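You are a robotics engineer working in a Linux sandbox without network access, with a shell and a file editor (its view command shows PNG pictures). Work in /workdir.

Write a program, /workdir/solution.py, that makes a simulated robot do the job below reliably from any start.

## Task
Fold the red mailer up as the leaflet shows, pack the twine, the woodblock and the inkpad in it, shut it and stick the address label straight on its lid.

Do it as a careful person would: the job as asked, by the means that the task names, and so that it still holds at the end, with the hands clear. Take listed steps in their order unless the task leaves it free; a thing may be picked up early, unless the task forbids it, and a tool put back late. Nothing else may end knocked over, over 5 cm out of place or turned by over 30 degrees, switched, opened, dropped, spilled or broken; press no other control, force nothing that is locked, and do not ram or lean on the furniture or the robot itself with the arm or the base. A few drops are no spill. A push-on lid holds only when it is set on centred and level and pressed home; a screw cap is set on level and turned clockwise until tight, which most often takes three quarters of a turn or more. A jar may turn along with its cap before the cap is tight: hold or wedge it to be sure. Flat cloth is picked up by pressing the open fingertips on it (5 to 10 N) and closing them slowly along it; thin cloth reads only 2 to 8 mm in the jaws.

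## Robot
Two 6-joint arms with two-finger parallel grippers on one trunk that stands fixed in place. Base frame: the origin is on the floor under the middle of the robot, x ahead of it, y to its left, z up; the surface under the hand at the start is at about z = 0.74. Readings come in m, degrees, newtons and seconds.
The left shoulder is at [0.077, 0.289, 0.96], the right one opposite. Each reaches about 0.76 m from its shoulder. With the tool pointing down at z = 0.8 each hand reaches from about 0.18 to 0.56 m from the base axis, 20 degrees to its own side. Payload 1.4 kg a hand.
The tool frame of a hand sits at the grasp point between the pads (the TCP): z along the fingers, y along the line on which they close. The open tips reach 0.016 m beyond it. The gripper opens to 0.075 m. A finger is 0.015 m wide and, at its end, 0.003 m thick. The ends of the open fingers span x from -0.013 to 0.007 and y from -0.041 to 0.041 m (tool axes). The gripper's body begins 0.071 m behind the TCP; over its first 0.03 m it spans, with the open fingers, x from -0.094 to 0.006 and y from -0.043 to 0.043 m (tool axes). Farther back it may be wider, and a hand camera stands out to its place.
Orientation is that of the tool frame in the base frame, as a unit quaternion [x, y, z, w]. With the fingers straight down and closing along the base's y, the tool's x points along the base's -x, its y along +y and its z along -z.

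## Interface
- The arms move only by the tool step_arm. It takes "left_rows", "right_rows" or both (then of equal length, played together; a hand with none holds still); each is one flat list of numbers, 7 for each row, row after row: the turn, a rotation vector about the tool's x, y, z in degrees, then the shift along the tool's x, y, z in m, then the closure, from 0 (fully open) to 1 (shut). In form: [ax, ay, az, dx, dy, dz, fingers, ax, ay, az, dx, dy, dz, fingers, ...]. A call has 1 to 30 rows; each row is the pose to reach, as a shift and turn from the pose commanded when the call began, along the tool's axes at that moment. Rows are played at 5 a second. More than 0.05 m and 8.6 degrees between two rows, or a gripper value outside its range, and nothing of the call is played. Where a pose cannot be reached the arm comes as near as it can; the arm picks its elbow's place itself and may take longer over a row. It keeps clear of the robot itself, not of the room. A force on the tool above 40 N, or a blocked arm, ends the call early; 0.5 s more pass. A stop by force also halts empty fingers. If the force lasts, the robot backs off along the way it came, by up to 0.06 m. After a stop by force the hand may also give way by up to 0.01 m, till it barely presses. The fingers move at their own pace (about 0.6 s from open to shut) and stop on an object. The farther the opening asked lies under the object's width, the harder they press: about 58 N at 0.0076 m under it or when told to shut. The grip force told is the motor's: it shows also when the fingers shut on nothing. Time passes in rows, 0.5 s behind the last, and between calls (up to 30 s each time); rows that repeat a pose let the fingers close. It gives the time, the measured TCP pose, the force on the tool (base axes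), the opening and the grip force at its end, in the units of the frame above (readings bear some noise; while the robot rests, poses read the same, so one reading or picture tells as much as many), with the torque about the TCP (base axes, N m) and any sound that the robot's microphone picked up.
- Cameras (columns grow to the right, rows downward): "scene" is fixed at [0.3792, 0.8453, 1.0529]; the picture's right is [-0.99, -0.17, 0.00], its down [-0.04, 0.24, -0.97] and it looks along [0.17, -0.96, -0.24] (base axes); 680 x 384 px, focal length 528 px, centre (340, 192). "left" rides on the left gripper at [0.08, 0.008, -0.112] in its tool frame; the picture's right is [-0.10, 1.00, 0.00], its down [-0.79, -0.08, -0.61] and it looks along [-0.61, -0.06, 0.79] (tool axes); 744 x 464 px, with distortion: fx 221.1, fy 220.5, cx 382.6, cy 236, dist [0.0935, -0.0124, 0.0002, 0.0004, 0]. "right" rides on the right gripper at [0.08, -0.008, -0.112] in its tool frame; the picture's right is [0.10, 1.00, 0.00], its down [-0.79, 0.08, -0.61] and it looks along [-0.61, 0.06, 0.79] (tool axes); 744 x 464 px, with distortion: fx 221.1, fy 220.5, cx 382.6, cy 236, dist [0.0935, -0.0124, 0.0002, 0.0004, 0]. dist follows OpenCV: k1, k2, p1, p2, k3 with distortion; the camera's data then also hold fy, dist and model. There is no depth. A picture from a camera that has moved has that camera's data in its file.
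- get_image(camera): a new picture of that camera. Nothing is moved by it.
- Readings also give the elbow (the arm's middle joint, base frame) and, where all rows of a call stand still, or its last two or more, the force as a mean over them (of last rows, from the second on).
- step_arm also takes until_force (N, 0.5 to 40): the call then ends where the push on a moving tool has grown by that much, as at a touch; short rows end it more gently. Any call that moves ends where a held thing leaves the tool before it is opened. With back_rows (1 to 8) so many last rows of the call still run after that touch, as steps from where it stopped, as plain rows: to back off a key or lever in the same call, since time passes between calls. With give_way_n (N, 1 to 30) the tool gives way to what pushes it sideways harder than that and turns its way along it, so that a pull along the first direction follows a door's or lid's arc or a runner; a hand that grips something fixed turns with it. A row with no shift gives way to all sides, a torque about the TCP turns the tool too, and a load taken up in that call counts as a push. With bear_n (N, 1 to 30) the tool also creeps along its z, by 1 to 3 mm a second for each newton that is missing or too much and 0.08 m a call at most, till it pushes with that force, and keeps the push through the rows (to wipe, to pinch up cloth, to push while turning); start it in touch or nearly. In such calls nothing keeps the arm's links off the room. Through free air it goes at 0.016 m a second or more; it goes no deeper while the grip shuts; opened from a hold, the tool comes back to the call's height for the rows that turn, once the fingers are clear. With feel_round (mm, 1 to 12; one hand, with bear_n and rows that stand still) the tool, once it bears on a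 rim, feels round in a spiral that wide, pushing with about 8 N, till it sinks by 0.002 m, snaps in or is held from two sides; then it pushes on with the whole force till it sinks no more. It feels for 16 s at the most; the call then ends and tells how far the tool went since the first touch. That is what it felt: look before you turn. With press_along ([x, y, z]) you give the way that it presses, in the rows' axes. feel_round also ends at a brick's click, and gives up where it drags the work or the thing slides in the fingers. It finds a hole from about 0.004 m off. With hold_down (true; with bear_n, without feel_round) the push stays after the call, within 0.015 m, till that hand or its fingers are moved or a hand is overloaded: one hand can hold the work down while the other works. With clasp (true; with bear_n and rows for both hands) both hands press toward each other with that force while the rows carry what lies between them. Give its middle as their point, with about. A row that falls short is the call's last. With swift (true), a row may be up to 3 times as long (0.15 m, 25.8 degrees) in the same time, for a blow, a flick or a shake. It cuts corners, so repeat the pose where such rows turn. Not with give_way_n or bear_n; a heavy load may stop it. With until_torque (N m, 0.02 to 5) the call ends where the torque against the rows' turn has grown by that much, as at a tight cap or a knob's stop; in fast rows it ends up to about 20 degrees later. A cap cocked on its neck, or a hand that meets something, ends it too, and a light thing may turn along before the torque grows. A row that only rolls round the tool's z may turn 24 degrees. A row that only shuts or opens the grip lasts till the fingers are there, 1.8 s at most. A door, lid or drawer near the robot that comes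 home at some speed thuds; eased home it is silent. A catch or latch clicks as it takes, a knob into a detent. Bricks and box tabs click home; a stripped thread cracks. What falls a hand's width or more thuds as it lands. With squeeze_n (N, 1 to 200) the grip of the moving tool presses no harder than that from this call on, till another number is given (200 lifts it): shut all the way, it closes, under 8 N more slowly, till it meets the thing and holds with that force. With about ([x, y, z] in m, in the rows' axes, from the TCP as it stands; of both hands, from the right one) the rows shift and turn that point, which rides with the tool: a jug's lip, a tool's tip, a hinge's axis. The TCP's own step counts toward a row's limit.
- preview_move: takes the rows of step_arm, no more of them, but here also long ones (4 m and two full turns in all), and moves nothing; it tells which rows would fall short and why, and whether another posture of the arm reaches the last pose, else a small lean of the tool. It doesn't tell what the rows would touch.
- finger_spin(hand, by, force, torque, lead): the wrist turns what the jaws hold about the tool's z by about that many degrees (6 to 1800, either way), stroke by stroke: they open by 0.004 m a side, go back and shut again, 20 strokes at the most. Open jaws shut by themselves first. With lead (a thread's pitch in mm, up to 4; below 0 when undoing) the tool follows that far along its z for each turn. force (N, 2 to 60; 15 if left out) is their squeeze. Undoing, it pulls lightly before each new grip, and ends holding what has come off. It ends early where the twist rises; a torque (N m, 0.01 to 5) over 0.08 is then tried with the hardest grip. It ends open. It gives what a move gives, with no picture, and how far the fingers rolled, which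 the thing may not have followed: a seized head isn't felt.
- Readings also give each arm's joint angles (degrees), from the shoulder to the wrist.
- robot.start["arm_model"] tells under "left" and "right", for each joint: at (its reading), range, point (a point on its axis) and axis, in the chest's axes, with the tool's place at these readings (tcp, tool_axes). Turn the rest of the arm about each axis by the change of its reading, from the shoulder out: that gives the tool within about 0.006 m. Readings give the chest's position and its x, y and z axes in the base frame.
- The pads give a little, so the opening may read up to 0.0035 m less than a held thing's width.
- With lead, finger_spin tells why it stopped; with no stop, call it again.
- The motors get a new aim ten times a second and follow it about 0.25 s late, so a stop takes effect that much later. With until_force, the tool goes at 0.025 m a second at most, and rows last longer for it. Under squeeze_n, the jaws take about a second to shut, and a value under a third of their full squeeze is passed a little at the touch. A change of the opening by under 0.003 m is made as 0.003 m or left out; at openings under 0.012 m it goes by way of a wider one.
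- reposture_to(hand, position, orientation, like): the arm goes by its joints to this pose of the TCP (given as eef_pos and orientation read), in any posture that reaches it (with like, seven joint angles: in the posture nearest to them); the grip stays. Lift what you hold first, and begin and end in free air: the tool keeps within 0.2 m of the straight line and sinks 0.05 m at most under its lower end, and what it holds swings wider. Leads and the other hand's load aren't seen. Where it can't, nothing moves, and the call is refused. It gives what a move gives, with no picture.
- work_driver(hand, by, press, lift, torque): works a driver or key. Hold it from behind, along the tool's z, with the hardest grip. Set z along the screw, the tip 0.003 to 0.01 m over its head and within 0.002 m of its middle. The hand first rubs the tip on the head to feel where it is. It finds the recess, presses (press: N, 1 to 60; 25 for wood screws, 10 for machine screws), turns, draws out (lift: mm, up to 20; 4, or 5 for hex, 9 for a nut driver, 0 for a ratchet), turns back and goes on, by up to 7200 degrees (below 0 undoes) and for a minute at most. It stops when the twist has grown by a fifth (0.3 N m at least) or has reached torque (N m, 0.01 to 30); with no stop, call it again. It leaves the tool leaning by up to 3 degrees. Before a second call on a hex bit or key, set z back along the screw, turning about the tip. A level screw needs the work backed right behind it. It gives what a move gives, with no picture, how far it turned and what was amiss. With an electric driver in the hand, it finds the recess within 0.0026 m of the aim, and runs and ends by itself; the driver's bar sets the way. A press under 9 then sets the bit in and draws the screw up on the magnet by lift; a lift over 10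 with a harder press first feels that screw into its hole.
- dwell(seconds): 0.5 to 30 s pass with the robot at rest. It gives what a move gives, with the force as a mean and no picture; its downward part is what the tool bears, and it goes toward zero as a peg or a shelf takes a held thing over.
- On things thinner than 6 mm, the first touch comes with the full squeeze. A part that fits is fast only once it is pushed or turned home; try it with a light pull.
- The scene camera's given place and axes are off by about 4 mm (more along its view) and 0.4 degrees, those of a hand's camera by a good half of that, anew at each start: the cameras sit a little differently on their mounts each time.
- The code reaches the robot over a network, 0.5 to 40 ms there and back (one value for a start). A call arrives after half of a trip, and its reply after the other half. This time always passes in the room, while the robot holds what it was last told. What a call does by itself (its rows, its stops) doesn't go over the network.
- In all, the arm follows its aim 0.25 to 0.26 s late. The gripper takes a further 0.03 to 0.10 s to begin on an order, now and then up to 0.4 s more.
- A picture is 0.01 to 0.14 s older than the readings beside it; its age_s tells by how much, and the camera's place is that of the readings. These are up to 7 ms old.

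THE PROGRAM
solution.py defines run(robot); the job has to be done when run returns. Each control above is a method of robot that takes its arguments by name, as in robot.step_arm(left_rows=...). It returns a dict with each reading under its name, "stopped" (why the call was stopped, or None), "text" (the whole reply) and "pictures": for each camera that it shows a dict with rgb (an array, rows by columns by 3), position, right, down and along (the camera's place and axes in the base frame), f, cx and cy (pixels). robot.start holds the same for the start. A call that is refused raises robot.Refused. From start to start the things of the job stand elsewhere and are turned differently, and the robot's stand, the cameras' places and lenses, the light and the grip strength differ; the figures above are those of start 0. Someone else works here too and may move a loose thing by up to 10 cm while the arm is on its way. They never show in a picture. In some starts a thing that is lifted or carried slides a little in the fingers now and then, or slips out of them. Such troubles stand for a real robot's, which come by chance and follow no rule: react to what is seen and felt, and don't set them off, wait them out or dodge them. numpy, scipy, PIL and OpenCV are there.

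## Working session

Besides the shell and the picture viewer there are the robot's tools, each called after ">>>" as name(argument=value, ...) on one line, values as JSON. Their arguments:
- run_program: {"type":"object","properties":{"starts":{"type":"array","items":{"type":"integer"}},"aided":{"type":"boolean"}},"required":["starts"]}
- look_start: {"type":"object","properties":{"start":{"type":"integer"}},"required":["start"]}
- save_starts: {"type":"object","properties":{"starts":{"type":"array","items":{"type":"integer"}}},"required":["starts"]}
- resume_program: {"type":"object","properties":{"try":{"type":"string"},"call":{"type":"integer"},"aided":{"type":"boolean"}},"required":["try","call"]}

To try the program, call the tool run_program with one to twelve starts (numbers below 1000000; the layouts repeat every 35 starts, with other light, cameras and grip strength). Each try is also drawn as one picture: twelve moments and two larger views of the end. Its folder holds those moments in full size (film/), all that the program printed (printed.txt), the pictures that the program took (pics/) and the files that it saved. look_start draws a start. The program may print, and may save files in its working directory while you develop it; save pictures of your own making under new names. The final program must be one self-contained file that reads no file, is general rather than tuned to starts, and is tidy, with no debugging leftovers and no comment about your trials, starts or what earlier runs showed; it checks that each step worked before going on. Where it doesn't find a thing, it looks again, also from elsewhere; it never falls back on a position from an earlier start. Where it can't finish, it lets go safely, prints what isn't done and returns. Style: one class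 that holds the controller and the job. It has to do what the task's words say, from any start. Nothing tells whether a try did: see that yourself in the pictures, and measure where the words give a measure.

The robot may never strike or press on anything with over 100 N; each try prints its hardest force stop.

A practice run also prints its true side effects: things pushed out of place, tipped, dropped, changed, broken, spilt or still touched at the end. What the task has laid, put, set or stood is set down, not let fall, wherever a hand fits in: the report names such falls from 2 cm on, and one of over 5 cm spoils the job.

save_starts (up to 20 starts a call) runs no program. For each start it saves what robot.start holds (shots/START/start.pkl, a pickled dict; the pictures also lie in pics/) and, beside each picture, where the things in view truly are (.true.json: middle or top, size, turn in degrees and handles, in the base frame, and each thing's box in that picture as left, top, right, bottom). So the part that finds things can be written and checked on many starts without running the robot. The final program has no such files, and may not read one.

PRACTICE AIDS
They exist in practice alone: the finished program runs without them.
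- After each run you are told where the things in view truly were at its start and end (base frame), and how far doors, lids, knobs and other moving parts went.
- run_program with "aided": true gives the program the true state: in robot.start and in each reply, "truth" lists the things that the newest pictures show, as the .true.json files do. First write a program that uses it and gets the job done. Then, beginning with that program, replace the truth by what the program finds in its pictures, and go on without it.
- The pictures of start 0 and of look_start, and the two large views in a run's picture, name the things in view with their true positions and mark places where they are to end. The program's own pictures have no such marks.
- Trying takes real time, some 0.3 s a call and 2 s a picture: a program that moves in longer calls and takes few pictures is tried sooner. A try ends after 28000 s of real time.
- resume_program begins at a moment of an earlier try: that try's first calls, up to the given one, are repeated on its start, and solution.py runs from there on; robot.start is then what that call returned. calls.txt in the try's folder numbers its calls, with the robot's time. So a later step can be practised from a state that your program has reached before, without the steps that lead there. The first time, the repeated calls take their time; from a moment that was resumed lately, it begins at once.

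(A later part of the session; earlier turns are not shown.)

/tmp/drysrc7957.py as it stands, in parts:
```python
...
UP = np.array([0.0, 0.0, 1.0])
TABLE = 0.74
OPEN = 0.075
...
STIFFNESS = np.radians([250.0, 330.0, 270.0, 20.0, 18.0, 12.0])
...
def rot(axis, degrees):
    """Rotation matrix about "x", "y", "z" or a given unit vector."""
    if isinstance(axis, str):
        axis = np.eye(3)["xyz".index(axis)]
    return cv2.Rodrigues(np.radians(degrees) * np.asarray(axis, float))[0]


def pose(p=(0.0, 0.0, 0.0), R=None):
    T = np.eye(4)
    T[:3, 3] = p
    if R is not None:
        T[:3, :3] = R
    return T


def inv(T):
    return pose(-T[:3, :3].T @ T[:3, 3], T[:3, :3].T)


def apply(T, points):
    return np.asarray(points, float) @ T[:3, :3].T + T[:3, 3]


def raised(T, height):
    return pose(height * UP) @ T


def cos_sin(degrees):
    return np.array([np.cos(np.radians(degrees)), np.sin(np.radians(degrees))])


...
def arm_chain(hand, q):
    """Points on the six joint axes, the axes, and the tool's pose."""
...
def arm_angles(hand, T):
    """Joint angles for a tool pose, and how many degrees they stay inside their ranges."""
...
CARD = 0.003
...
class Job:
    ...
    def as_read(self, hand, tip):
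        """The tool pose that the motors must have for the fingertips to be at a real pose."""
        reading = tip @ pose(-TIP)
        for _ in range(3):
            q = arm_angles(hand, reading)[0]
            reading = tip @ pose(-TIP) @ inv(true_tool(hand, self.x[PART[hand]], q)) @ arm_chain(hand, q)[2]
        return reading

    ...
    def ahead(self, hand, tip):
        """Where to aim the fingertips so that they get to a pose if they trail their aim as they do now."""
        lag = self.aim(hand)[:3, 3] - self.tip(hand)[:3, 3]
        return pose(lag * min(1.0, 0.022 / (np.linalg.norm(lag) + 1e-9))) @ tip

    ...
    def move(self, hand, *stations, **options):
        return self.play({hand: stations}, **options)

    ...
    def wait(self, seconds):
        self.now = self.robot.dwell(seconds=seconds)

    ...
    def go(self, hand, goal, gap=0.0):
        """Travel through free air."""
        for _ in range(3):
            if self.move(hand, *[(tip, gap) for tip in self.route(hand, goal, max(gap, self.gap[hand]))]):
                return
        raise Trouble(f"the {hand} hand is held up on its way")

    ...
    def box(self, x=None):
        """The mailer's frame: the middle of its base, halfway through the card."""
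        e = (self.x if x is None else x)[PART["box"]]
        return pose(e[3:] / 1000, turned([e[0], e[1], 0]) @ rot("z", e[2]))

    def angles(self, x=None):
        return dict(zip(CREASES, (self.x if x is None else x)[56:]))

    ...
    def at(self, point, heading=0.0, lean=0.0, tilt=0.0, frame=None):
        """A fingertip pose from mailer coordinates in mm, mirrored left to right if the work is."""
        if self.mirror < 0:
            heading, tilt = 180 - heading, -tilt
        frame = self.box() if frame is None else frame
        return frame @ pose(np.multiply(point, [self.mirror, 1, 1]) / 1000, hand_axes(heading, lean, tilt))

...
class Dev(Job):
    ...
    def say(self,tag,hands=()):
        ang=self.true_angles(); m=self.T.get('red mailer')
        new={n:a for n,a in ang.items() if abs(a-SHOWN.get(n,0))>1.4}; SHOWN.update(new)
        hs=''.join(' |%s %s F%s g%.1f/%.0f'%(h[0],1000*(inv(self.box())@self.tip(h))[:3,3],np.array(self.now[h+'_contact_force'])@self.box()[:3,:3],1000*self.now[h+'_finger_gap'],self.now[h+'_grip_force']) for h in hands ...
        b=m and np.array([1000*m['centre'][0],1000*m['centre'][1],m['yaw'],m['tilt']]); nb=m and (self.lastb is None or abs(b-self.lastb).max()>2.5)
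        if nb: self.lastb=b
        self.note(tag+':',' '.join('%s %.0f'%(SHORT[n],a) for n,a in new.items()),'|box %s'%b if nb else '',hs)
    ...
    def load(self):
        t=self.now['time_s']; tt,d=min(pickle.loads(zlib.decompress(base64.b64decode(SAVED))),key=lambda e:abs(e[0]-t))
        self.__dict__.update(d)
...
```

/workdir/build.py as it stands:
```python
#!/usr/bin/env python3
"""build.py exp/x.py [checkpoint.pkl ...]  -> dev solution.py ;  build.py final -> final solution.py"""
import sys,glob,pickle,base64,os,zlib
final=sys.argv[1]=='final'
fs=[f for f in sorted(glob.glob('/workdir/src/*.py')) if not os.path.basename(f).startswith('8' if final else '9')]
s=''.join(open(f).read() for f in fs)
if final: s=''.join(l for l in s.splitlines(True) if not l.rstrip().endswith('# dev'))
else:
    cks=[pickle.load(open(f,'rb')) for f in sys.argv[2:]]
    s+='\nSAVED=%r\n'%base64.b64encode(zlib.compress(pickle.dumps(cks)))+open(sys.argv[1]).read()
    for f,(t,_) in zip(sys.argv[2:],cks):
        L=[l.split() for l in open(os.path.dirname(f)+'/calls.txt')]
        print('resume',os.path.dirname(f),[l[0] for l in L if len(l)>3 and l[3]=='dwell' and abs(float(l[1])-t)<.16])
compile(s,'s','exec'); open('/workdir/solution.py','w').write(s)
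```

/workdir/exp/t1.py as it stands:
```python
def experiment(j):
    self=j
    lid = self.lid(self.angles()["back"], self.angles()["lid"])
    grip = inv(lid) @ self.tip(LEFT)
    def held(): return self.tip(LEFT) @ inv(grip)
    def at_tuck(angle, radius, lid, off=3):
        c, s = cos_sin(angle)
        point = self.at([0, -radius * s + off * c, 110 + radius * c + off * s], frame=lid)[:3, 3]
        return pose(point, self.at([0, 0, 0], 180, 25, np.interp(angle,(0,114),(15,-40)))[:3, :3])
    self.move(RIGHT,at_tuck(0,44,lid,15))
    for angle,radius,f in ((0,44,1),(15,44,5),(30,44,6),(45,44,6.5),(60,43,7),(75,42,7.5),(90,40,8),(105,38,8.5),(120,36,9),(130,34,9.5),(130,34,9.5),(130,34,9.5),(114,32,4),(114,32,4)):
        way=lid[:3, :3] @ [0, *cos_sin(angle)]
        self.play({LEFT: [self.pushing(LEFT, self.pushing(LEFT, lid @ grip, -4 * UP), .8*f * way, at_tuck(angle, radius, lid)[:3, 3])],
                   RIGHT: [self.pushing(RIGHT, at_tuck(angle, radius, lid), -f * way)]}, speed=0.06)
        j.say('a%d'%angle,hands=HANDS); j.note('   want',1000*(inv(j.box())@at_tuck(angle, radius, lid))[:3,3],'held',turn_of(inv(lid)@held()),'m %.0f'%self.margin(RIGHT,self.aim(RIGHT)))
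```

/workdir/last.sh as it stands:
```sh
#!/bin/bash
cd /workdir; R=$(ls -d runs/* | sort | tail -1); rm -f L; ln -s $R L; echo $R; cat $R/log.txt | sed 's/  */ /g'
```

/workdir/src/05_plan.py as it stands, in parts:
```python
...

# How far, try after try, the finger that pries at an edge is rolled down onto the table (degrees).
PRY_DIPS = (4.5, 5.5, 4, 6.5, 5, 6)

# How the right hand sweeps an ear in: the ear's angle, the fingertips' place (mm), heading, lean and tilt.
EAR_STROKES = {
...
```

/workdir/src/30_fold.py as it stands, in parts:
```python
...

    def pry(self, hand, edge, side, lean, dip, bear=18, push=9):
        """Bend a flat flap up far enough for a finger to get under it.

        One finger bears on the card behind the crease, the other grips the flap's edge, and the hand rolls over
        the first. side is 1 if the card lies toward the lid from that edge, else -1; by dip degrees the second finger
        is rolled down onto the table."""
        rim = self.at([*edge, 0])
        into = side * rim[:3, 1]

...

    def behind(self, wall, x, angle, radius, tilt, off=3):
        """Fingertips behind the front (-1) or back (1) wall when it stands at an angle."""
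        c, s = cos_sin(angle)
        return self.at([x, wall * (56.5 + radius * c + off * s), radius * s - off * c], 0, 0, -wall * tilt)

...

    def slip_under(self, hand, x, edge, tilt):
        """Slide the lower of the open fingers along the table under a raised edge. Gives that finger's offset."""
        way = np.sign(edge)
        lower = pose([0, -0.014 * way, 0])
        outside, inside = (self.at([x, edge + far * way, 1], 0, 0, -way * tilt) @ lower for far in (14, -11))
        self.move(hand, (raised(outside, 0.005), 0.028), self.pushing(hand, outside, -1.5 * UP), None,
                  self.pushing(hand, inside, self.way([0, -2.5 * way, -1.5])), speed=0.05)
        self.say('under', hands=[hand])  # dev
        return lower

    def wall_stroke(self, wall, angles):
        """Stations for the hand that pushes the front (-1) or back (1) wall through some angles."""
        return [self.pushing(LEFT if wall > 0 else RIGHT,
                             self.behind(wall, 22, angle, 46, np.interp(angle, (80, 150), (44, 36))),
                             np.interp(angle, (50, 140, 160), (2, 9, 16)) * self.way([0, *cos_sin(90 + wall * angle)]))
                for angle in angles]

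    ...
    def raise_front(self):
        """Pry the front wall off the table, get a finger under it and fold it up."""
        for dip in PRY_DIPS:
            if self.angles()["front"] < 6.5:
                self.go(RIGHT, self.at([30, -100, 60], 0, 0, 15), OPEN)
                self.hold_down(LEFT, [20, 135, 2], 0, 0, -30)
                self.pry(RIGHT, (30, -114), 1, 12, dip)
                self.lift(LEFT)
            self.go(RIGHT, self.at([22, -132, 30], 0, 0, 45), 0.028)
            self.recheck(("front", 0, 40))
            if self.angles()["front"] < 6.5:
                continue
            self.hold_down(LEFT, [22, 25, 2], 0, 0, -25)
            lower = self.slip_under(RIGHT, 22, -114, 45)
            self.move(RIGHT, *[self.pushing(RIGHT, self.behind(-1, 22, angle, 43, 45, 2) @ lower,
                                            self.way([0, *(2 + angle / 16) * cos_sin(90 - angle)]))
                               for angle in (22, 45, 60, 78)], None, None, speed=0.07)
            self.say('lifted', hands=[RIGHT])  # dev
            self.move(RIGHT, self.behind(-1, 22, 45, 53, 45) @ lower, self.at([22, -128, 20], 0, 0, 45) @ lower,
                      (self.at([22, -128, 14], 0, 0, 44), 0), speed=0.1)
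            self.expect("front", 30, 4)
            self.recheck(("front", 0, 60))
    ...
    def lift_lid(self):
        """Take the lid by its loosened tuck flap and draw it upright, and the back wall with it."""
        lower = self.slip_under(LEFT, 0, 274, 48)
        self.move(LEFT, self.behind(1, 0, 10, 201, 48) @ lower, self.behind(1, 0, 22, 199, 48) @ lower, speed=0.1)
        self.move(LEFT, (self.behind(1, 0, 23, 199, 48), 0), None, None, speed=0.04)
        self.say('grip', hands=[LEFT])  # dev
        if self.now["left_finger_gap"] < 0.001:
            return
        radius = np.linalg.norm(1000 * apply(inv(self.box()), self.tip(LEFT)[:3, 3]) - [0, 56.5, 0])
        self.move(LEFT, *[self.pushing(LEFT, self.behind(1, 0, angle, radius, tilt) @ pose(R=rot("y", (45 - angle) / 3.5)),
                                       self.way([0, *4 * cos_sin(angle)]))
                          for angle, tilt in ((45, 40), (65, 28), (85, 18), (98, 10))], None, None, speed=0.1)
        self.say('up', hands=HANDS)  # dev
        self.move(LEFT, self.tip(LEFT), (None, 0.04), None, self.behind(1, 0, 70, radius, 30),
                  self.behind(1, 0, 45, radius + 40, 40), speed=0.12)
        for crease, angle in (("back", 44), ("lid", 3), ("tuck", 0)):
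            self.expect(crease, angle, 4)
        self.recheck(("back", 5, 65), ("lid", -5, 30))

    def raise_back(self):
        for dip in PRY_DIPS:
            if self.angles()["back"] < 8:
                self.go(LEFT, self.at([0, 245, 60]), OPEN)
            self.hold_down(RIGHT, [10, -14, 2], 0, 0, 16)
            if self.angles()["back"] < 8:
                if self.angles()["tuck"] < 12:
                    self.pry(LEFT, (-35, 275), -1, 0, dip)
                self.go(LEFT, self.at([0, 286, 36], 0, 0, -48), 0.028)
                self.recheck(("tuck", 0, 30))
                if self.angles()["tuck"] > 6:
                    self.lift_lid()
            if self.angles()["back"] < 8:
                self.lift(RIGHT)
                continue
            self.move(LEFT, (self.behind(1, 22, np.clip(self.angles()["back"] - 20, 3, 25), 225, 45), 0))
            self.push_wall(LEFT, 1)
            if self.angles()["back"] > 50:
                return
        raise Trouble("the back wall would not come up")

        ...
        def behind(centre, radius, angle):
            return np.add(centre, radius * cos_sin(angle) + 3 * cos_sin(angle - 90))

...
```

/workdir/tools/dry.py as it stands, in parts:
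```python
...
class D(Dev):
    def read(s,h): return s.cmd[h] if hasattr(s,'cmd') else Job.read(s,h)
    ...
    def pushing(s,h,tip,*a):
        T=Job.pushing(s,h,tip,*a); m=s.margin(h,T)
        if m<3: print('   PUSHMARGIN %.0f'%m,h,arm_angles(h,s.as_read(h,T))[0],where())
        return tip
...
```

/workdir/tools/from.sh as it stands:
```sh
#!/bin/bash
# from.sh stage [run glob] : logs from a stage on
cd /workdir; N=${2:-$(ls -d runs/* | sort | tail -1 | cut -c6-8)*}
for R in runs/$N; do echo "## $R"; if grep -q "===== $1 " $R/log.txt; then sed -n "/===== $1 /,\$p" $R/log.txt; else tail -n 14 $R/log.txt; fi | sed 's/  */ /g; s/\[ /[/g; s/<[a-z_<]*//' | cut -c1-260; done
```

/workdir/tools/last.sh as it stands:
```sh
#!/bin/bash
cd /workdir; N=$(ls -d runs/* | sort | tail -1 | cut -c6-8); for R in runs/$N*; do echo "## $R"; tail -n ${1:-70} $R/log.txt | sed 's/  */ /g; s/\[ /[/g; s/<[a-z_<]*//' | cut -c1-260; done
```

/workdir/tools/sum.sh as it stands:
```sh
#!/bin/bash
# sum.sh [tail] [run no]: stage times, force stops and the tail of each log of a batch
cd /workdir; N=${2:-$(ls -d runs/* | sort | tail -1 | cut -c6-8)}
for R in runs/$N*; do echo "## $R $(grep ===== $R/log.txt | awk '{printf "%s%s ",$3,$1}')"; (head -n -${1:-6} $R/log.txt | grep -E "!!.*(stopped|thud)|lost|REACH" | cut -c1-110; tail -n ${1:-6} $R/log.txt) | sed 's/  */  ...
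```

```bash
cd /workdir && tools/sum.sh 7
```

```text
## runs/060_start0 0[0] 1[65] 2[158] 
[83] lost: |l [-248 233 39] F[0 -0 -2] g25.2/0
[301] closed: front 2 |r [27 -88 -2] F[0 -7 20] g59.6/1
[308] held: front 0 |r [28 -79 9] F[-2 -7 15] g46.2/0
[309] pried: front 3 |r [27 -96 31] F[7 4 -1] g74.7/0
[313] look#80 raise_front err [-2 0 0] front 3/3
[313] EXC Trouble('the front wall would not come up') ['experiment: def experiment(j): j.chain()', 'raise_front: raise Trouble("the front wall would not come up")']
[313] END real 423: front 3 |box [435 -16 4 0] 
 rel twi [258 294 9] 86 t0 woo [91 354 9] 115 t0 ink [143 287 9] 113 t0 add [-61 -350 75] -80 t0
## runs/060_start1 0[0] 1[63] 2[174] 3[223] 4[325] 5[358] 6[458] 7[578] 8[612] 9[645] 10[682] 11[723] 12[756] 
[786] laid: |box [432 -67 -100 0] |r [18 -24 68] F[1 0 1] g0.1/54
[789] look#148 stick_label err [-4 5 -0] Rwing 80/89
[794] seen label 0.34 [371 -101] err [-9 -13] 76 z829 tilt88
[803] seen label 0.33 [362 -95] err [-18 -7] -80 z829 tilt87
[807] EXC Trouble('the label is not on the lid') ['experiment: def experiment(j): j.chain()', 'stick_label: raise Trouble("the label is not on the lid")']
[807] END real 1177: front 89 back 91 lid 90 tuck 89 Louter 90 Ltop 83 Linner 96 Lwing 103 Rfe 90 Router 90 Rtop 88 Rinner 92 Rwing 89 |box [368 -57 -123 1] 
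 rel twi [20 24 13] 95 t1 woo [-53 47 12] 112 t0 ink [4 47 14] -158 t1 add [19 27 89] -1 t86
## runs/060_start2 0[0] 1[64] 2[157] 3[257] 4[308] 5[341] 6[438] 7[517] 8[552] 
[562] lost: |l [-399 165 53] F[1 -7 0] g61.7/0
[570] lost: |l [-400 161 53] F[2 -10 1] g61.7/0
[577] lost: |l [-399 159 54] F[1 -11 -0] g61.7/0
[585] lost: |l [-400 160 54] F[2 -11 0] g61.7/0
[593] lost: |l [-399 160 54] F[2 -10 -1] g61.7/0
[600] lost: |l [-400 160 54] F[0 -5 -1] g61.7/0
[608] lost: |l [-400 160 53] F[2 -9 -0] g61.7/0
[612] seen woodblock 0.79 [651 319] err [1 -3] 0 z749 tilt0
[612] pack woodblock ease 0.031 0 34
[616] seen woodblock 0.60 [650 319] err [-0 -3] -2 z749 tilt0
[616] lost: |l [-398 159 53] F[1 -5 -1] g61.7/0
[617] EXC Trouble('the woodblock could not be packed') ['experiment: def experiment(j): j.chain()', '>: *[(f"pack the {name}", lambda name=name: self.pack(name)) fo', 'pack: raise Trouble(f"the {name} could not be packed")']
[617] END real 908: front 89 lid -18 Louter 90 Ltop 82 Linner 97 Router 90 Rtop 82 Rinner 97 
 rel twi [20 27 12] -179 t0 woo [-403 160 9] -49 t0 ink [-319 128 9] 10 t0 add [228 104 75] -7 t0
## runs/060_start5 0[0] 1[61] 2[157] 3[258] 4[374] 5[391] 6[491] 7[583] 8[618] 9[651] 10[680] 11[724] 12[760] 
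 !![289] stopped in row 8 (left hand): the force on the tool passed its limit at 40 N ; slip_under
 !![319] stopped in row 8 (left hand): the force on the tool passed its limit at 40 N ; slip_under
 !![351] stopped in row 8 (left hand): the force on the tool passed its limit at 40 N ; slip_under
 !![745] stopped in row 5 (right hand): the force on the tool passed its limit at 44 N ; press
 !![782] stopped in row 17 (right hand): the force on the tool passed its limit at 40 N ; slide
[832] laid: lid 83 Rwing -22 |r [17 -17 77] F[-0 0 4] g0.3/58
[834] look#161 stick_label err [14 11 14] tuck 74/59 Rwing 77/-10
[840] seen label 0.54 [417 -68] err [-8 -22] 20 z830 tilt30
[849] seen label 0.55 [413 -70] err [-12 -24] 20 z830 tilt29
[853] EXC Trouble('the label is not on the lid') ['experiment: def experiment(j): j.chain()', 'stick_label: raise Trouble("the label is not on the lid")']
[853] END real 1299: front 91 back 91 lid 64 tuck 59 Louter 90 Ltop 85 Linner 94 Lwing 103 Router 90 Rtop 95 Rinner 84 Rwing -10 |box [415 -27 -78 0] 
 rel twi [4 63 12] 29 t0 woo [-41 25 12] -75 t0 ink [27 -26 12] -90 t0 add [21 6 91] 1 t29
## runs/060_start6 0[0] 1[64] 2[166] 3[264] 4[377] 5[409] 6[502] 7[579] 8[619] 9[650] 10[678] 11[720] 12[753] 
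[76] lost: |l [186 -224 51] F[-2 -2 0] g59.7/0
 !![294] stopped in row 8 (left hand): the force on the tool passed its limit at 40 N ; slip_under
 !![324] stopped in row 8 (left hand): the force on the tool passed its limit at 40 N ; slip_under
 !![354] stopped in row 8 (left hand): the force on the tool passed its limit at 40 N ; slip_under
[769] seen label 0.71 [289 -339] err [-8 -7] -1 z815 tilt0
[772] pinched: |r [338 -142 86] F[-3 -1 7] g0.3/51
[772] pinch [4 -27 12]
[776] REACH right [56 73 23 94 141 -13] -5.814369100618151 rows_to
[776] EXC Trouble('the right arm cannot reach that far') ['experiment: def experiment(j): j.chain()', 'stick_label: self.move(RIGHT, *self.route(RIGHT, laying(0, 102), 0, load=']
[776] END real 1142: front 89 lid 91 tuck 88 Lfe 90 Louter 90 Ltop 81 Linner 98 Lwing 103 Router 90 Rtop 83 Rinner 96 Rwing 89 
 rel twi [20 25 14] 10 t1 woo [-31 -5 12] 91 t0 ink [22 -23 14] 0 t1 add [358 -87 155] -27 t48
## runs/060_start7 0[0] 1[64] 2[127] 3[175] 4[276] 5[310] 6[404] 7[508] 
[611] aside twine [515 150] room 0.072 ease -0.080 340 34 -60
[627] seen twine 0.93 [707 92] err [1 2] 0 z749 tilt0
[630] seen twine 0.92 [704 94] err [-2 4] 0 z749 tilt0
[630] aside twine [515 150] room 0.072 ease -0.076 340 34 -60
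[642] EXC Trouble('the twine could not be moved') ['>: *[(f"pack the {name}", lambda name=name: self.pack(name)) fo', 'pack: self.set_aside(name, np.maximum(np.abs(beside[..., 0]) - 0.1', 'set_aside: raise Trouble(f"the {name} cou
[642] END real 884: front 90 back 89 lid -16 Louter 90 Ltop 81 Linner 99 Router 90 Rtop 83 
 rel twi [-179 226 9] 73 t0 woo [-331 41 9] 70 t0 ink [-285 152 9] 166 t0 add [328 290 75] -29 t0
```

```bash
cd /workdir && for s in 0 2 5 6; do echo "## $s"; sed -n '/===== 2 /,/===== 4 /p' runs/060_start$s/log.txt | grep -E "landed|closed|pried|held: .*g[3-6]|under|!!" | grep -v '|l.*|r' | sed 's/  */ /g; s/\[ /[/g; s/^\[[0-9]*\] //; s/|box [^]]*\]//' | cut -c1-70 | awk '/^landed/{printf "\n"} {printf "%s; ",$0}' | sed 's/landed:/L/; s/closed:/C/; s/held:/H/; s/pried:/P/; s/|[lr] //g'; echo; done
```

```text
## 0

L [29 -89 -3] F[1 5 22] g74.0/0; C [27 -84 -3] F[2 -8 18] g58.8/0; H [28 -78 7] F[-2 -8 14] g46.6/0; P [29 -92 31] F[5 4 -1] g74.4/0; 
L [28 -88 -2] F[0 4 22] g74.4/0; C [27 -86 -3] F[-2 -9 20] g59.9/2; H [27 -76 7] F[-1 -8 14] g44.0/0; P [27 -92 32] F[6 3 -1] g74.7/0; 
L [29 -89 -2] F[1 5 21] g74.0/0; C [27 -82 -3] F[-3 -7 22] g59.6/0; H [28 -79 9] F[-1 -8 15] g47.7/0; P front 3 [28 -92 32] F[7 4 -2] g74.7/0; 
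L [29 -88 -1] F[-0 4 24] g74.4/0; C [27 -88 -2] F[-2 -8 24] g59.9/1; H front 0 [29 -77 8] F[-2 -7 16] g42.5/0; P front 3 [28 -94 32] F[5 3 -2] g75.1/0; 
L [29 -88 -1] F[-1 3 23] g74.4/0; C [27 -86 -1] F[2 -7 21] g60.3/3; H front 4 [27 -75 8] F[-1 -7 14] g47.0/0; P [28 -90 32] F[5 4 -2] g75.1/0; 
L [28 -88 -1] F[-2 4 24] g74.4/0; C front 2 [27 -88 -2] F[0 -7 20] g59.6/1; H front 0 [28 -79 9] F[-2 -7 15] g46.2/0; P front 3 [27 -96 31] F[7 4 -1] g74.7/0; 
## 2

L [29 -88 -2] F[-2 2 22] g74.4/0; C [28 -84 -2] F[1 -7 19] g59.5/2; H [25 -74 7] F[-1 -9 16] g45.3/0; P [23 -90 31] F[-1 -0 -0] g74.4/0; 
L [26 -87 -2] F[0 4 23] g74.4/0; C [26 -86 -2] F[2 -8 21] g59.5/2; H [28 -77 9] F[-1 -8 16] g47.1/0; P [26 -93 30] F[-2 -2 -1] g74.7/0; 
L [28 -88 -3] F[0 4 22] g74.1/0; C [26 -81 -2] F[-1 -9 20] g59.2/0; H front 24 [28 -79 11] F[0 -10 18] g52.7/10; P front 8 [26 -90 31] F[7 5 -2] g74.7/0; under: [22 -94 11] F[-1 -3 2] g27.9/0; 
L front 64 [-35 247 -1] F[0 -5 22] g74.4/0; C [-36 244 -2] F[2 10 17] g58.6/0; H tuck 25 [-35 242 9] F[-1 9 11] g49.6/7; P tuck 9 [-35 252 32] F[2 -1 -1] g74.7/0; under: [0 253 11] F[2 2 -0] g27.9/0; 
## 5

L [27 -87 -2] F[-0 5 23] g73.9/0; C [28 -83 -2] F[-2 -9 21] g60.2/0; H [26 -74 8] F[-1 -9 16] g46.1/0; P [25 -91 32] F[6 3 -1] g74.9/0; 
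L [28 -87 -1] F[-0 3 24] g74.2/0; C [28 -85 -2] F[-1 -11 22] g58.9/0; H [29 -76 9] F[-1 -8 17] g44.5/0; P [28 -92 31] F[1 1 -1] g74.9/0; 
L [29 -87 -2] F[-2 4 22] g73.9/0; C [28 -79 -1] F[-2 -9 19] g58.9/0; H front 25 [30 -78 11] F[4 -8 18] g51.8/20; P front 8 [30 -90 32] F[5 3 -1] g74.6/0; under:  [23 -93 11] F[5 -4 0] g27.8/0; 
L front 64 [-35 248 -2] F[1 -4 23] g74.2/0; C [-36 245 -2] F[-0 11 16] g58.2/0; H tuck 24 [-35 244 9] F[-0 9 13] g47.4/8; P tuck 8 [-35 256 30] F[2 -3 -2] g74.9/0;  !![289] stopped in row 8 (left hand): the force on the tool passed it; under: [1 273 10] F[1 -0 1] g27.8/0; 
L [-36 248 -1] F[0 -5 23] g73.9/0; C [-36 249 -2] F[4 10 18] g58.6/0; H [-35 242 7] F[-1 7 12] g42.6/0; P [-34 260 31] F[3 -3 -1] g74.9/0;  !![319] stopped in row 8 (left hand): the force on the tool passed it; under: [2 272 11] F[1 0 -2] g28.5/0; 
L [-34 249 -2] F[3 -5 19] g74.6/0; C [-35 244 -2] F[4 9 19] g58.9/0; H tuck 34 [-34 243 9] F[0 7 14] g47.7/13; P tuck 14 [-36 255 31] F[3 -2 -2] g74.6/0;  !![351] stopped in row 8 (left hand): the force on the tool passed it; under: [1 269 11] F[1 -0 1] g28.2/0; 
## 6

L [26 -87 -1] F[1 5 23] g74.3/0; C [27 -84 -1] F[3 -8 23] g60.5/5; H [25 -74 9] F[1 -7 18] g46.6/0; P [24 -89 30] F[6 4 -2] g75.0/0; 
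L [26 -88 -2] F[-1 3 26] g74.5/0; C [28 -86 -1] F[-0 -8 23] g60.2/2; H [29 -76 9] F[-0 -7 20] g43.9/0; P [28 -92 31] F[5 3 -1] g74.5/0; 
L [28 -88 -1] F[-1 4 23] g74.1/0; C [27 -82 -0] F[-1 -8 20] g59.2/0; H front 24 [29 -79 12] F[-0 -9 19] g53.7/20; P front 8 [28 -91 31] F[7 3 -2] g74.8/0; under: [23 -95 11] F[1 -3 3] g27.5/0; 
L front 64 [-38 248 -1] F[2 -5 23] g74.3/0; C  [-36 245 -1] F[1 9 18] g58.5/0; H tuck 26 [-36 243 10] F[3 8 16] g50.2/9; P tuck 9 [-37 253 32] F[4 -3 -2] g74.8/0;  !![294] stopped in row 8 (left hand): the force on the tool passed it; under: [1 270 12] F[1 -0 1] g28.1/0; 
L [-37 249 -1] F[1 -5 27] g74.1/0; C [-35 248 -1] F[2 12 24] g58.7/0; H [-35 240 9] F[-1 7 15] g46.7/0; P [-36 256 30] F[3 -3 -1] g75.0/0;  !![324] stopped in row 8 (left hand): the force on the tool passed it; under: [1 271 12] F[-3 -1 1] g28.2/0; 
L [-37 248 -1] F[3 -5 20] g74.0/0; C [-36 243 -1] F[4 8 18] g58.8/0; H tuck 34 [-35 242 10] F[-0 10 12] g49.1/7; P tuck 14 [-38 252 32] F[3 -3 -2] g75.0/0;  !![354] stopped in row 8 (left hand): the force on the tool passed it; under: [0 274 12] F[1 0 1] g28.1/0; 
```

```bash
cd /workdir && grep -h "site" runs/060_start{2,5,6,1,7}/log.txt | awk 'NR%4==1' ; for s in 1 7; do echo "## $s"; sed -n '/===== 2 /,/===== 4 /p' runs/060_start$s/log.txt | grep -E "landed|closed|pried|held: .*g[3-6]|under|!!|grip|up:" | sed 's/  */ /g; s/\[ /[/g; s/^\[[0-9]*\] //; s/|box [^]]*\]//' | cut -c1-70 | awk '/^landed/{printf "\n"} {printf "%s; ",$0}' | sed 's/landed:/L/; s/closed:/C/; s/held:/H/; s/pried:/P/; s/|[lr] //g'; echo; done; python3 - <<'EOF'
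from tools.lk import *
np.set_printoptions(formatter={'float':lambda v:'%.2f'%v})
for n in (2,5,6):
    t,d=pickle.load(open(f'runs/060_start{n}/ck_03.pkl','rb')); j=Run('059*').j; j.__dict__.update(d)
    for hand,tip,way in ((LEFT,j.at([0,285,1],0,0,-48),-1),(LEFT,j.at([0,285,1],0,0,-60),-1),(RIGHT,j.at([22,-125,1],0,0,45),1)):
        q=arm_angles(hand,j.as_read(hand,tip))[0]; P,A,_=arm_chain(hand,q)
        J=np.cross(A,tip[:3,3]-P).T; C=J@np.diag(np.radians(1/STIFFNESS))@J.T; R=j.box()[:3,:3]; C=R.T@C@R*1000
        print(n,hand,q.round(),'F per mm',np.linalg.inv(C)@[0,way,0],'mm per N',C@[0,way,0],'Kz',np.linalg.inv(C)[2,2].round(2),(1/C[2,2]).round(2))
EOF
```

```text
[64] site [430 30 11] 0.019
[61] site [430 -30 6] 0.025
[64] site [430 -30 6] 0.025
[63] site [430 30 6] 0.020
[64] site [450 -30 1] 0.020
## 1

L [28 -88 -3] F[1 5 22] g74.3/0; C [27 -82 -2] F[0 -6 20] g58.9/0; H front 24 [27 -78 10] F[0 -9 18] g54.2/18; P front 7 [28 -89 30] F[7 3 -1] g75.0/0; under: front 8 [21 -94 11] F[4 -3 1] g28.4/0; 
L front 65  [-35 247 -1] F[3 -4 19] g74.3/0; C [-36 245 -2] F[4 7 16] g60.6/5; H [-35 237 8] F[-1 7 12] g49.0/0; P [-36 251 31] F[4 -2 -1] g74.6/0; 
L [-36 248 -2] F[-0 -4 25] g74.3/0; C [-36 247 -3] F[-0 13 17] g58.4/0; H [-35 239 8] F[0 8 12] g46.9/0; P [-36 254 31] F[3 -2 -1] g74.9/0; 
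L [-35 247 -2] F[-1 -4 20] g74.1/0; C [-36 244 -3] F[0 9 16] g58.7/0; H tuck 25 [-35 243 8] F[3 8 13] g48.0/7; P tuck 8 [-34 254 32] F[4 -2 -1] g75.0/0; under: [1 255 10] F[1 4 3] g28.1/0; grip: back 11 lid 11 tuck 20 [1 241 74] F[-2 -2 1] g2.0/54; up: back 95 lid 5 tuck -19 [1 35 200] F[-2 4 1] g2.1/54 [6 -14 -; 
## 7

L [28 -87 -2] F[-1 5 22] g74.2/0; C [28 -82 -2] F[-1 -8 20] g60.0/3; H front 24 [28 -78 10] F[0 -9 18] g52.7/20; P front 8 [27 -91 30] F[5 4 -1] g74.7/0; under: [22 -94 11] F[5 -4 2] g27.5/0; 
L front 64 [-36 250 -3] F[2 -4 21] g74.5/0; C  [-36 245 -2] F[-0 9 18] g58.7/0; H [-36 235 7] F[3 5 16] g42.0/0; P [-35 252 31] F[2 -0 -1] g75.0/0; 
L [-38 249 -2] F[3 -5 23] g74.2/0; C [-36 248 -2] F[4 9 19] g60.0/3; H [-36 240 8] F[-0 7 16] g48.0/0; P [-36 255 31] F[4 -3 -2] g75.0/0; 
L [-35 248 -3] F[2 -5 20] g74.5/0; C [-36 242 -3] F[-0 10 19] g58.3/0; H tuck 25 [-36 242 8] F[0 8 14] g49.8/8; P tuck 8 [-36 253 32] F[-2 1 -1] g75.0/0; under: [0 253 11] F[3 2 -1] g27.8/0; grip: back 10 lid 11 tuck 20 [1 241 74] F[-3 -1 1] g2.0/51; up: back 94 lid 5 tuck -18 [0 35 201] F[-3 4 1] g2.0/51 [9 -16 -; 
2 left [-24.00 53.00 99.00 47.00 45.00 -19.00] F per mm [-0.02 -1.22 -0.81] mm per N [-0.13 -1.50 1.03] Kz 1.2 0.65
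2 left [-27.00 62.00 91.00 59.00 36.00 -31.00] F per mm [-0.05 -1.45 -0.71] mm per N [0.02 -1.15 0.94] Kz 0.87 0.52
2 right [12.00 65.00 69.00 44.00 46.00 1.00] F per mm [0.09 0.85 -0.50] mm per N [-0.23 1.77 0.97] Kz 0.9 0.6
5 left [-16.00 47.00 110.00 29.00 42.00 -12.00] F per mm [0.02 -1.51 -1.03] mm per N [-0.19 -1.38 1.04] Kz 1.36 0.66
5 left [-19.00 55.00 105.00 36.00 31.00 -22.00] F per mm [0.06 -1.82 -0.91] mm per N [-0.11 -1.03 0.96] Kz 0.98 0.52
5 right [5.00 65.00 68.00 48.00 46.00 -12.00] F per mm [0.09 0.82 -0.49] mm per N [-0.28 1.83 0.97] Kz 0.92 0.62
6 left [-16.00 49.00 107.00 31.00 43.00 -13.00] F per mm [0.07 -1.43 -0.96] mm per N [-0.23 -1.41 1.05] Kz 1.29 0.64
6 left [-19.00 56.00 101.00 39.00 33.00 -23.00] F per mm [0.10 -1.72 -0.84] mm per N [-0.13 -1.06 0.96] Kz 0.93 0.51
6 right [5.00 61.00 76.00 41.00 44.00 -7.00] F per mm [0.10 0.89 -0.54] mm per N [-0.31 1.76 0.98] Kz 0.96 0.63
```

```bash
cd /workdir && python3 - <<'EOF'
p='src/30_fold.py'; s=open(p).read()
a=s.index('    def pry('); b=s.index('    def behind(')
s=s[:a]+'''    def pry(self, hand, edge, side, lean, span):
        """Bend a flat flap up far enough for a finger to get under it.

        The outer finger slides along the table against the flap's edge, the inner one then bears on the card behind
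        the crease, a span away, and the hand rolls over it. side is 1 if the card lies toward the lid from the edge."""
        rim = self.at([*edge, -1.5])
        into = side * rim[:3, 1]

        def station(finger, spot, gap, roll, push=0.0, bear=0.0):
            """The inner (1) or outer (-1) finger is at a spot."""
            tip = pose(spot, rim[:3, :3] @ rot("x", side * roll) @ rot("y", -lean)) @ pose([0, -finger * side * gap / 2, 0])
            return self.pushing(hand, tip, push * into - bear * UP, spot)

        spot = rim[:3, 3] - 0.009 * into
        self.go(hand, station(-1, spot + 0.015 * UP, span, -8), span)
        self.move(hand, station(-1, spot, span, -8, 0, 3), None, station(-1, rim[:3, 3], span, -7, 7, 3), None, speed=0.05)
        self.say('landed', hands=[hand])  # dev
        spot = np.array([*apply(self.tip(hand), [0, side * span / 2, 0])[:2], TABLE + CARD])
        self.move(hand, station(1, spot, span, -3, 8, 6), station(1, spot, span, -2, 9, 18), None, (None, span - 0.004), None)
        self.say('closed', hands=[hand])  # dev
        for roll in (7, 14, 21, 28):
            width = self.now[f"{hand}_finger_gap"] - 0.001
            spot[:2] = apply(self.tip(hand), [0, side * width / 2, 0])[:2]
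            self.move(hand, (station(1, spot, width, roll, 9, 18), width - 0.003), speed=0.04)
            self.say('roll', hands=[hand])  # dev
        self.wait(2)
        self.move(hand, (station(1, spot - 0.002 * UP, OPEN, roll), OPEN), None, station(1, spot + 0.02 * UP, OPEN, 16))
        self.say('pried', hands=[hand])  # dev

'''+s[b:]
a=s.index('    def slip_under('); b=s.index('    def wall_stroke(')
s=s[:a]+'''    def slip_under(self, hand, x, edge, tilt, height):
        """Pass the lower of the open fingers under an edge that is raised to a height. Gives that finger's offset."""
        way, z = np.sign(edge), np.clip(height / 2, 3, 7)
        lower = pose([0, -0.014 * way, 0])
        outside, near, inside = (self.at([x, edge + far * way, z], 0, 0, -way * tilt) @ lower for far in (18, 6, -11))
        self.move(hand, (raised(outside, 0.002), 0.028), near, speed=0.05)
        self.say('near', hands=[hand])  # dev
        self.move(hand, self.ahead(hand, near), self.ahead(hand, inside), speed=0.05)
        self.say('under', hands=[hand])  # dev
        return lower

'''+s[b:]
s=s.replace('''        for dip in PRY_DIPS:
            if self.angles()["front"]''','''        for _ in range(6):
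            if self.angles()["front"]''').replace('for dip in PRY_DIPS:','for _ in range(6):')
s=s.replace('self.pry(RIGHT, (30, -114), 1, 12, dip)','self.pry(RIGHT, (30, -114), 1, 12, 0.065)').replace('self.pry(LEFT, (-35, 275), -1, 0, dip)','self.pry(LEFT, (-35, 275), -1, 0, 0.059)')
s=s.replace('self.slip_under(RIGHT, 22, -114, 45)','self.slip_under(RIGHT, 22, -114, 45, 57 * cos_sin(self.angles()["front"])[1])')
s=s.replace('self.slip_under(LEFT, 0, 274, 48)','self.slip_under(LEFT, 0, 274, 48, 51 * cos_sin(self.angles()["tuck"])[1])')
open(p,'w').write(s)
p='src/05_plan.py'; s=open(p).read()
a=s.index('# How far, try after try'); b=s.index('# How the right hand sweeps')
open(p,'w').write(s[:a]+s[b:])
EOF
echo 'def experiment(j): j.chain(4)' > exp/t1.py; python3 build.py exp/t1.py runs/060_start{0,5,6}/ck_02.pkl; grep -n "pry\|lean" exp/e2[0-4].py | head -8 | cut -c1-170
```

```text
resume runs/060_start0 ['105']
resume runs/060_start5 ['102']
resume runs/060_start6 ['106']
```

>>> resume_program(try="060_start0", call=105, aided=true)

```text
start 0: the program ran to its end; ended at 262 s after 78 calls; force stops 0; side effects: kit box right dust is still touched; picture: runs/061_start0/film.png
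truly, at the start (base frame, m): red mailer middle [0.474, -0.103, 0.741], turned -37.0 degrees; twine middle [0.672, 0.295, 0.749], turned 90.0 degrees; red mailer inside top [0.477, -0.1, 0.743], turned -37.0 degrees; woodblock middle [0.413, 0.23, 0.749], turned 170.0 degrees; inkpad middle [0.558, 0.28, 0.749], turned 117.0 degrees; address label middle [0.399, -0.369, 0.815], turned -76.0 degrees; red mailer left inner wall middle [0.328, 0.005, 0.741], turned to 0.0 degrees (shut 90.0, open 0.0); red mailer left wall top middle [0.354, -0.014, 0.741], turned to 0.0 degrees (shut 90.0, open 0.0); red mailer left back ear middle [0.436, 0.03, 0.741], turned to 0.0 degrees (shut 90.0, open 0.0); red mailer left outer wall middle [0.38, -0.033, 0.741], turned to -0.0 degrees (shut 90.0, open 0.0); red mailer left lid wing middle [0.497, 0.092, 0.741], turned to 0.0 degrees (shut 90.0, open 0.0); red mailer left front ear middle [0.336, -0.106, 0.741], turned to -0.0 degrees (shut 90.0, open 0.0); red mailer front wall middle [0.423, -0.172, 0.741], turned to 0.0 degrees (shut 90.0, open 0.0); red mailer back wall middle [0.525, -0.035, 0.741], turned to -0.0 degrees (shut 90.0, open 0.0); red mailer lid middle [0.575, 0.033, 0.741], turned to -0.0 degrees (shut 90.0, open 0.0); label feeder middle [0.441, -0.358, 0.777], turned -76.0 degrees
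truly, at the end (base frame, m): red mailer middle [0.436, -0.021, 0.741], turned 3.0 degrees; twine middle [0.672, 0.295, 0.749], turned 90.0 degrees; red mailer inside top [0.436, -0.017, 0.743], turned 3.0 degrees; woodblock middle [0.501, 0.343, 0.749], turned 119.0 degrees; inkpad middle [0.558, 0.28, 0.749], turned 117.0 degrees; address label middle [0.399, -0.369, 0.815], turned -76.0 degrees; red mailer front wall middle [0.44, -0.09, 0.767], turned to 63.7 degrees (shut 90.0, open 0.0); red mailer back wall middle [0.432, 0.049, 0.768], turned to 64.2 degrees (shut 90.0, open 0.0); red mailer lid middle [0.43, 0.095, 0.837], turned to -12.8 degrees (shut 90.0, open 0.0); red mailer right lid wing middle [0.528, 0.101, 0.837], turned to -0.1 degrees (shut 90.0, open 0.0); red mailer right back ear middle [0.542, 0.054, 0.766], turned to 0.1 degrees (shut 90.0, open 0.0); red mailer right front ear middle [0.549, -0.083, 0.766], turned to 0.0 degrees (shut 90.0, open 0.0); red mailer right outer wall middle [0.553, -0.014, 0.742], turned to 0.2 degrees (shut 90.0, open 0.0); red mailer tuck flap middle [0.427, 0.145, 0.899], turned to 0.3 degrees (shut 90.0, open 0.0); red mailer left lid wing middle [0.332, 0.091, 0.837], turned to 0.2 degrees (shut 90.0, open 0.0); red mailer left front ear middle [0.33, -0.095, 0.766], turned to 0.1 degrees (shut 90.0, open 0.0)
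truly, parts that move: red mailer left inner wall turns from 90 (shut) to 0 (open) degrees: 0 at the start, 0 to 0 on the way, -0 at the end; red mailer left wall top turns from 90 (shut) to 0 (open) degrees: 0 at the start, 0 to 0 on the way, -0 at the end; red mailer left back ear turns from 90 (shut) to 0 (open) degrees: 0 at the start, 0 to 0.1 on the way, 0.1 at the end; red mailer left outer wall turns from 90 (shut) to 0 (open) degrees: -0 at the start, -0 to 0.4 on the way, 0.4 at the end; red mailer left lid wing turns from 90 (shut) to 0 (open) degrees: 0 at the start, 0 to 0.2 on the way, 0.2 at the end; red mailer left front ear turns from 90 (shut) to 0 (open) degrees: -0 at the start, -0 to 0.1 on the way, 0.1 at the end; red mailer front wall turns from 90 (shut) to 0 (open) degrees: 0 at the start, 0 to 126.9 on the way, 63.7 at the end; red mailer back wall turns from 90 (shut) to 0 (open) degrees: -0 at the start, -0.1 to 123.5 on the way, 64.2 at the end
```

```bash
cd /workdir && tools/last.sh 50
```

```text
## runs/061_start0
[158] ===== 2 raise the front wall real 0
[170] landed: |r [28 -77 3] F[-3 -6 0] g65.9/2
[171] closed: |r [26 -78 -2] F[1 -7 14] g62.2/8
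[172] roll: front 10 |r [26 -78 3] F[-1 -10 14] g59.9/12
[173] roll: front 18 |r [27 -78 7] F[2 -9 13] g57.7/9
[174] roll: front 24 |r [27 -78 9] F[-3 -11 13] g54.8/7
[175] roll: front 31 |r [27 -76 13] F[-1 -9 15] g52.2/13
[179] pried: front 12 |r [27 -89 30] F[0 -1 -1] g74.7/0
[183] look#50 raise_front err [-2 0 -0] front 11/12
[192] near: |r [23 -112 16] F[6 -1 -2] g28.1/0
[193] under: |r [21 -94 14] F[3 -1 -1] g28.1/1
[195] lifted: front 74 |r [21 -55 53] F[-0 -5 -1] g28.5/1
[197] look#56 raise_front err [-2 0 -0] front 35/35
[201] held: front 127 |l [19 26 -3] F[0 0 17] g0.0/30 |r [21 -30 33] F[-3 -5 1] g0.0/43
[204] look#58 push_wall err [-2 -1 -0] front 65/64
[206] ===== 3 raise the back wall real 75
[222] landed: front 64 |l [-34 242 3] F[-2 6 1] g59.6/3
[224] closed: |l [-35 242 -2] F[2 7 12] g57.0/10
[224] roll: tuck 11 |l [-35 242 3] F[-1 9 11] g54.8/11
[226] roll: tuck 18 |l [-35 242 6] F[-1 11 10] g52.2/8
[226] roll: tuck 24 |l [-34 242 8] F[-2 12 12] g49.2/7
[227] roll: tuck 6 |l [-35 237 10] F[-1 8 12] g45.1/0
[231] pried: |l [-34 257 32] F[4 -2 -3] g75.1/0
[235] look#64 raise_back err [-3 4 0] tuck 6/6
[237] near: |l [-1 272 13] F[2 2 -1] g28.5/0
[238] under: |l [-0 256 11] F[2 2 -2] g28.5/0
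[241] grip: back 10 lid 11 tuck 20 |l [1 241 75] F[-2 -0 1] g1.9/58
[246] up: back 94 lid 5 tuck -18 |box [435 -17 5 0] |l [-2 36 201] F[1 3 2] g2.2/58 |r [10 -17 -2] F[1 -1 19] g0.0/43
[249] look#66 lift_lid err [-2 1 0] back 41/41 lid 1/1
[256] held: back 124 lid -15 |box [436 -20 3 0] |l [21 25 39] F[-1 3 3] g0.0/45 |r [11 -19 -3] F[2 -2 19] g0.0/43
[258] look#68 push_wall err [-2 2 0] back 55/64 lid 2/-13
[261] END real 179: front 64 back 64 lid -13 
 rel twi [252 303 9] 87 t0 woo [84 360 9] 116 t0 ink [138 294 9] 114 t0 add [-55 -346 75] -79 t0
```

```bash
cd /workdir && sed -i 's/1, 12, 0.065)/1, 12, 0.068)/; s/-1, 0, 0.059)/-1, 0, 0.063)/' src/30_fold.py && tools/from.sh 10 060_start5 | head -22; tools/from.sh 10 060_start1 | head -22; tools/from.sh 12 060_start6 | head -8
```

```text
## runs/060_start5
[680] ===== 10 fold the wings real 992
[692] grip: |r [59 70 119] F[0 -5 2] g2.2/58
[699] look#138 fold_wings err [-7 -1 1] 
[709] pinch: lid 4 Lwing 172 |l [-57 49 127] F[-1 -4 0] g4.8/18
[714] wing: Rwing 25 |box [435 -31 -100 0] |r [84 41 119] F[7 1 2] g0.0/41
[717] lowered: lid 55 Rtop 92 Rinner 88 Rwing -4 |box [433 -34 -100 0] |l [-56 -9 93] F[-5 -1 3] g4.2/58 |r [73 8 86] F[9 2 15] g0.0/41
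[722] look#141 fold_wings err [-5 3 1] Rwing 79/-2
[724] ===== 11 shut the lid real 1063
[724] grip [-60 -1 68] [-0 0 1]
[730] over: tuck 149 |box [428 -42 -100 2] |l [-58 -6 94] F[-1 3 3] g3.8/58 |r [2 -22 87] F[2 -4 0] g0.0/41
[732] tuck: tuck 114 |box [433 -42 -99 2] |l [-60 -1 95] F[0 -1 3] g3.8/58 |r [-1 -43 89] F[-1 0 -2] g0.0/41
[733] lower: lid 62 tuck 111 |l [-61 -5 86] F[0 2 1] g3.8/58 |r [1 -46 76] F[0 -0 2] g0.0/40
[734] lower: lid 68 tuck 109 |l [-60 -7 79] F[0 2 1] g3.8/58 |r [-0 -46 64] F[-1 -0 -0] g0.0/41
[735] lower: lid 73 tuck 107 |box [436 -40 -98 2] |l [-60 -8 73] F[-0 -2 7] g3.8/58 |r [1 -47 55] F[-0 -0 0] g0.0/41
[736] off: back 91 tuck 102 
[739] look#143 tuck_in err [-8 1 1] Rwing 79/-17
 !![745] stopped in row 5 (right hand): the force on the tool passed its limit at 44 N ; press
[747] out: lid 82 tuck 97 Ltop 84 Linner 95 Lwing 104 Rtop 96 Rinner 84 Rwing -20 |box [429 -23 -97 5] 
[756] pressed: lid 87 tuck 32 Rwing -24 |box [428 -33 -101 0] |r [22 -34 59] F[4 -1 26] g0.0/41
[757] look#145 tuck_in err [-8 0 1] lid 56/56 tuck 89/59 Rwing 78/-10
[760] ===== 12 stick the label on real 1123
## runs/060_start1
[682] ===== 10 fold the wings real 981
[694] grip: |r [59 80 120] F[-1 0 -0] g2.1/54
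[708] pinch: lid 4 Lwing 172 |l [-59 49 126] F[-3 -1 -0] g4.1/54
[714] wing: Rwing 99 |box [424 -68 -104 0] |r [79 26 122] F[4 -3 0] g0.0/42
[716] lowered: lid 51 Rwing 100 |box [429 -70 -102 3] |l [-59 -0 98] F[-3 1 4] g3.9/54 |r [80 -6 77] F[-1 -7 34] g0.0/42
[720] look#137 fold_wings err [-6 4 1] Rwing 81/88
[723] ===== 11 shut the lid real 1042
[723] grip [-63 -1 69] [-1 2 2]
[728] over: lid 54 tuck 141 Rwing 88 |box [428 -73 -101 2] |l [-61 -2 94] F[0 3 4] g3.9/54 |r [3 -23 90] F[0 -5 -2] g0.0/42
[730] tuck: tuck 112 |box [432 -73 -100 2] |l [-63 3 95] F[0 -1 4] g3.9/54 |r [1 -38 89] F[2 -3 2] g0.0/42
[731] lower: lid 62 |l [-64 -2 86] F[0 1 3] g3.9/54 |r [0 -42 75] F[1 -0 2] g0.0/42
[732] lower: lid 68 tuck 108 |l [-65 -4 79] F[1 3 3] g3.9/54 |r [-1 -44 65] F[0 -1 1] g0.0/42
[733] lower: lid 73 tuck 106 |box [435 -70 -100 1] |l [-64 -5 73] F[0 3 3] g3.9/54 |r [-1 -43 55] F[2 -2 3] g0.0/42
[734] off: back 91 tuck 102 
[744] out: Lwing 103 
[752] pressed: lid 91 tuck 88 |r [21 -34 57] F[1 -1 4] g0.0/42
[754] look#141 tuck_in err [-4 4 0] lid 88/91
[756] ===== 12 stick the label on real 1089
[765] seen label 0.79 [376 -309] err [-4 3] 0 z815 tilt0
[765] label plan (np.float64(0.024), (180, 0, 45), array([0, -0, -100]))
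[771] seen label 0.86 [377 -308] err [-2 5] 1 z815 tilt0
## runs/060_start6
[753] ===== 12 stick the label on real 1113
[763] seen label 0.76 [287 -337] err [-10 -5] -1 z815 tilt0
[763] label plan (np.float64(0.019394429063497517), (180, -30, 45), array([0, -0, -96]))
[769] seen label 0.71 [289 -339] err [-8 -7] -1 z815 tilt0
[772] pinched: |r [338 -142 86] F[-3 -1 7] g0.3/51
[772] pinch [4 -27 12]
[776] REACH right [56 73 23 94 141 -13] -5.814369100618151 rows_to
```

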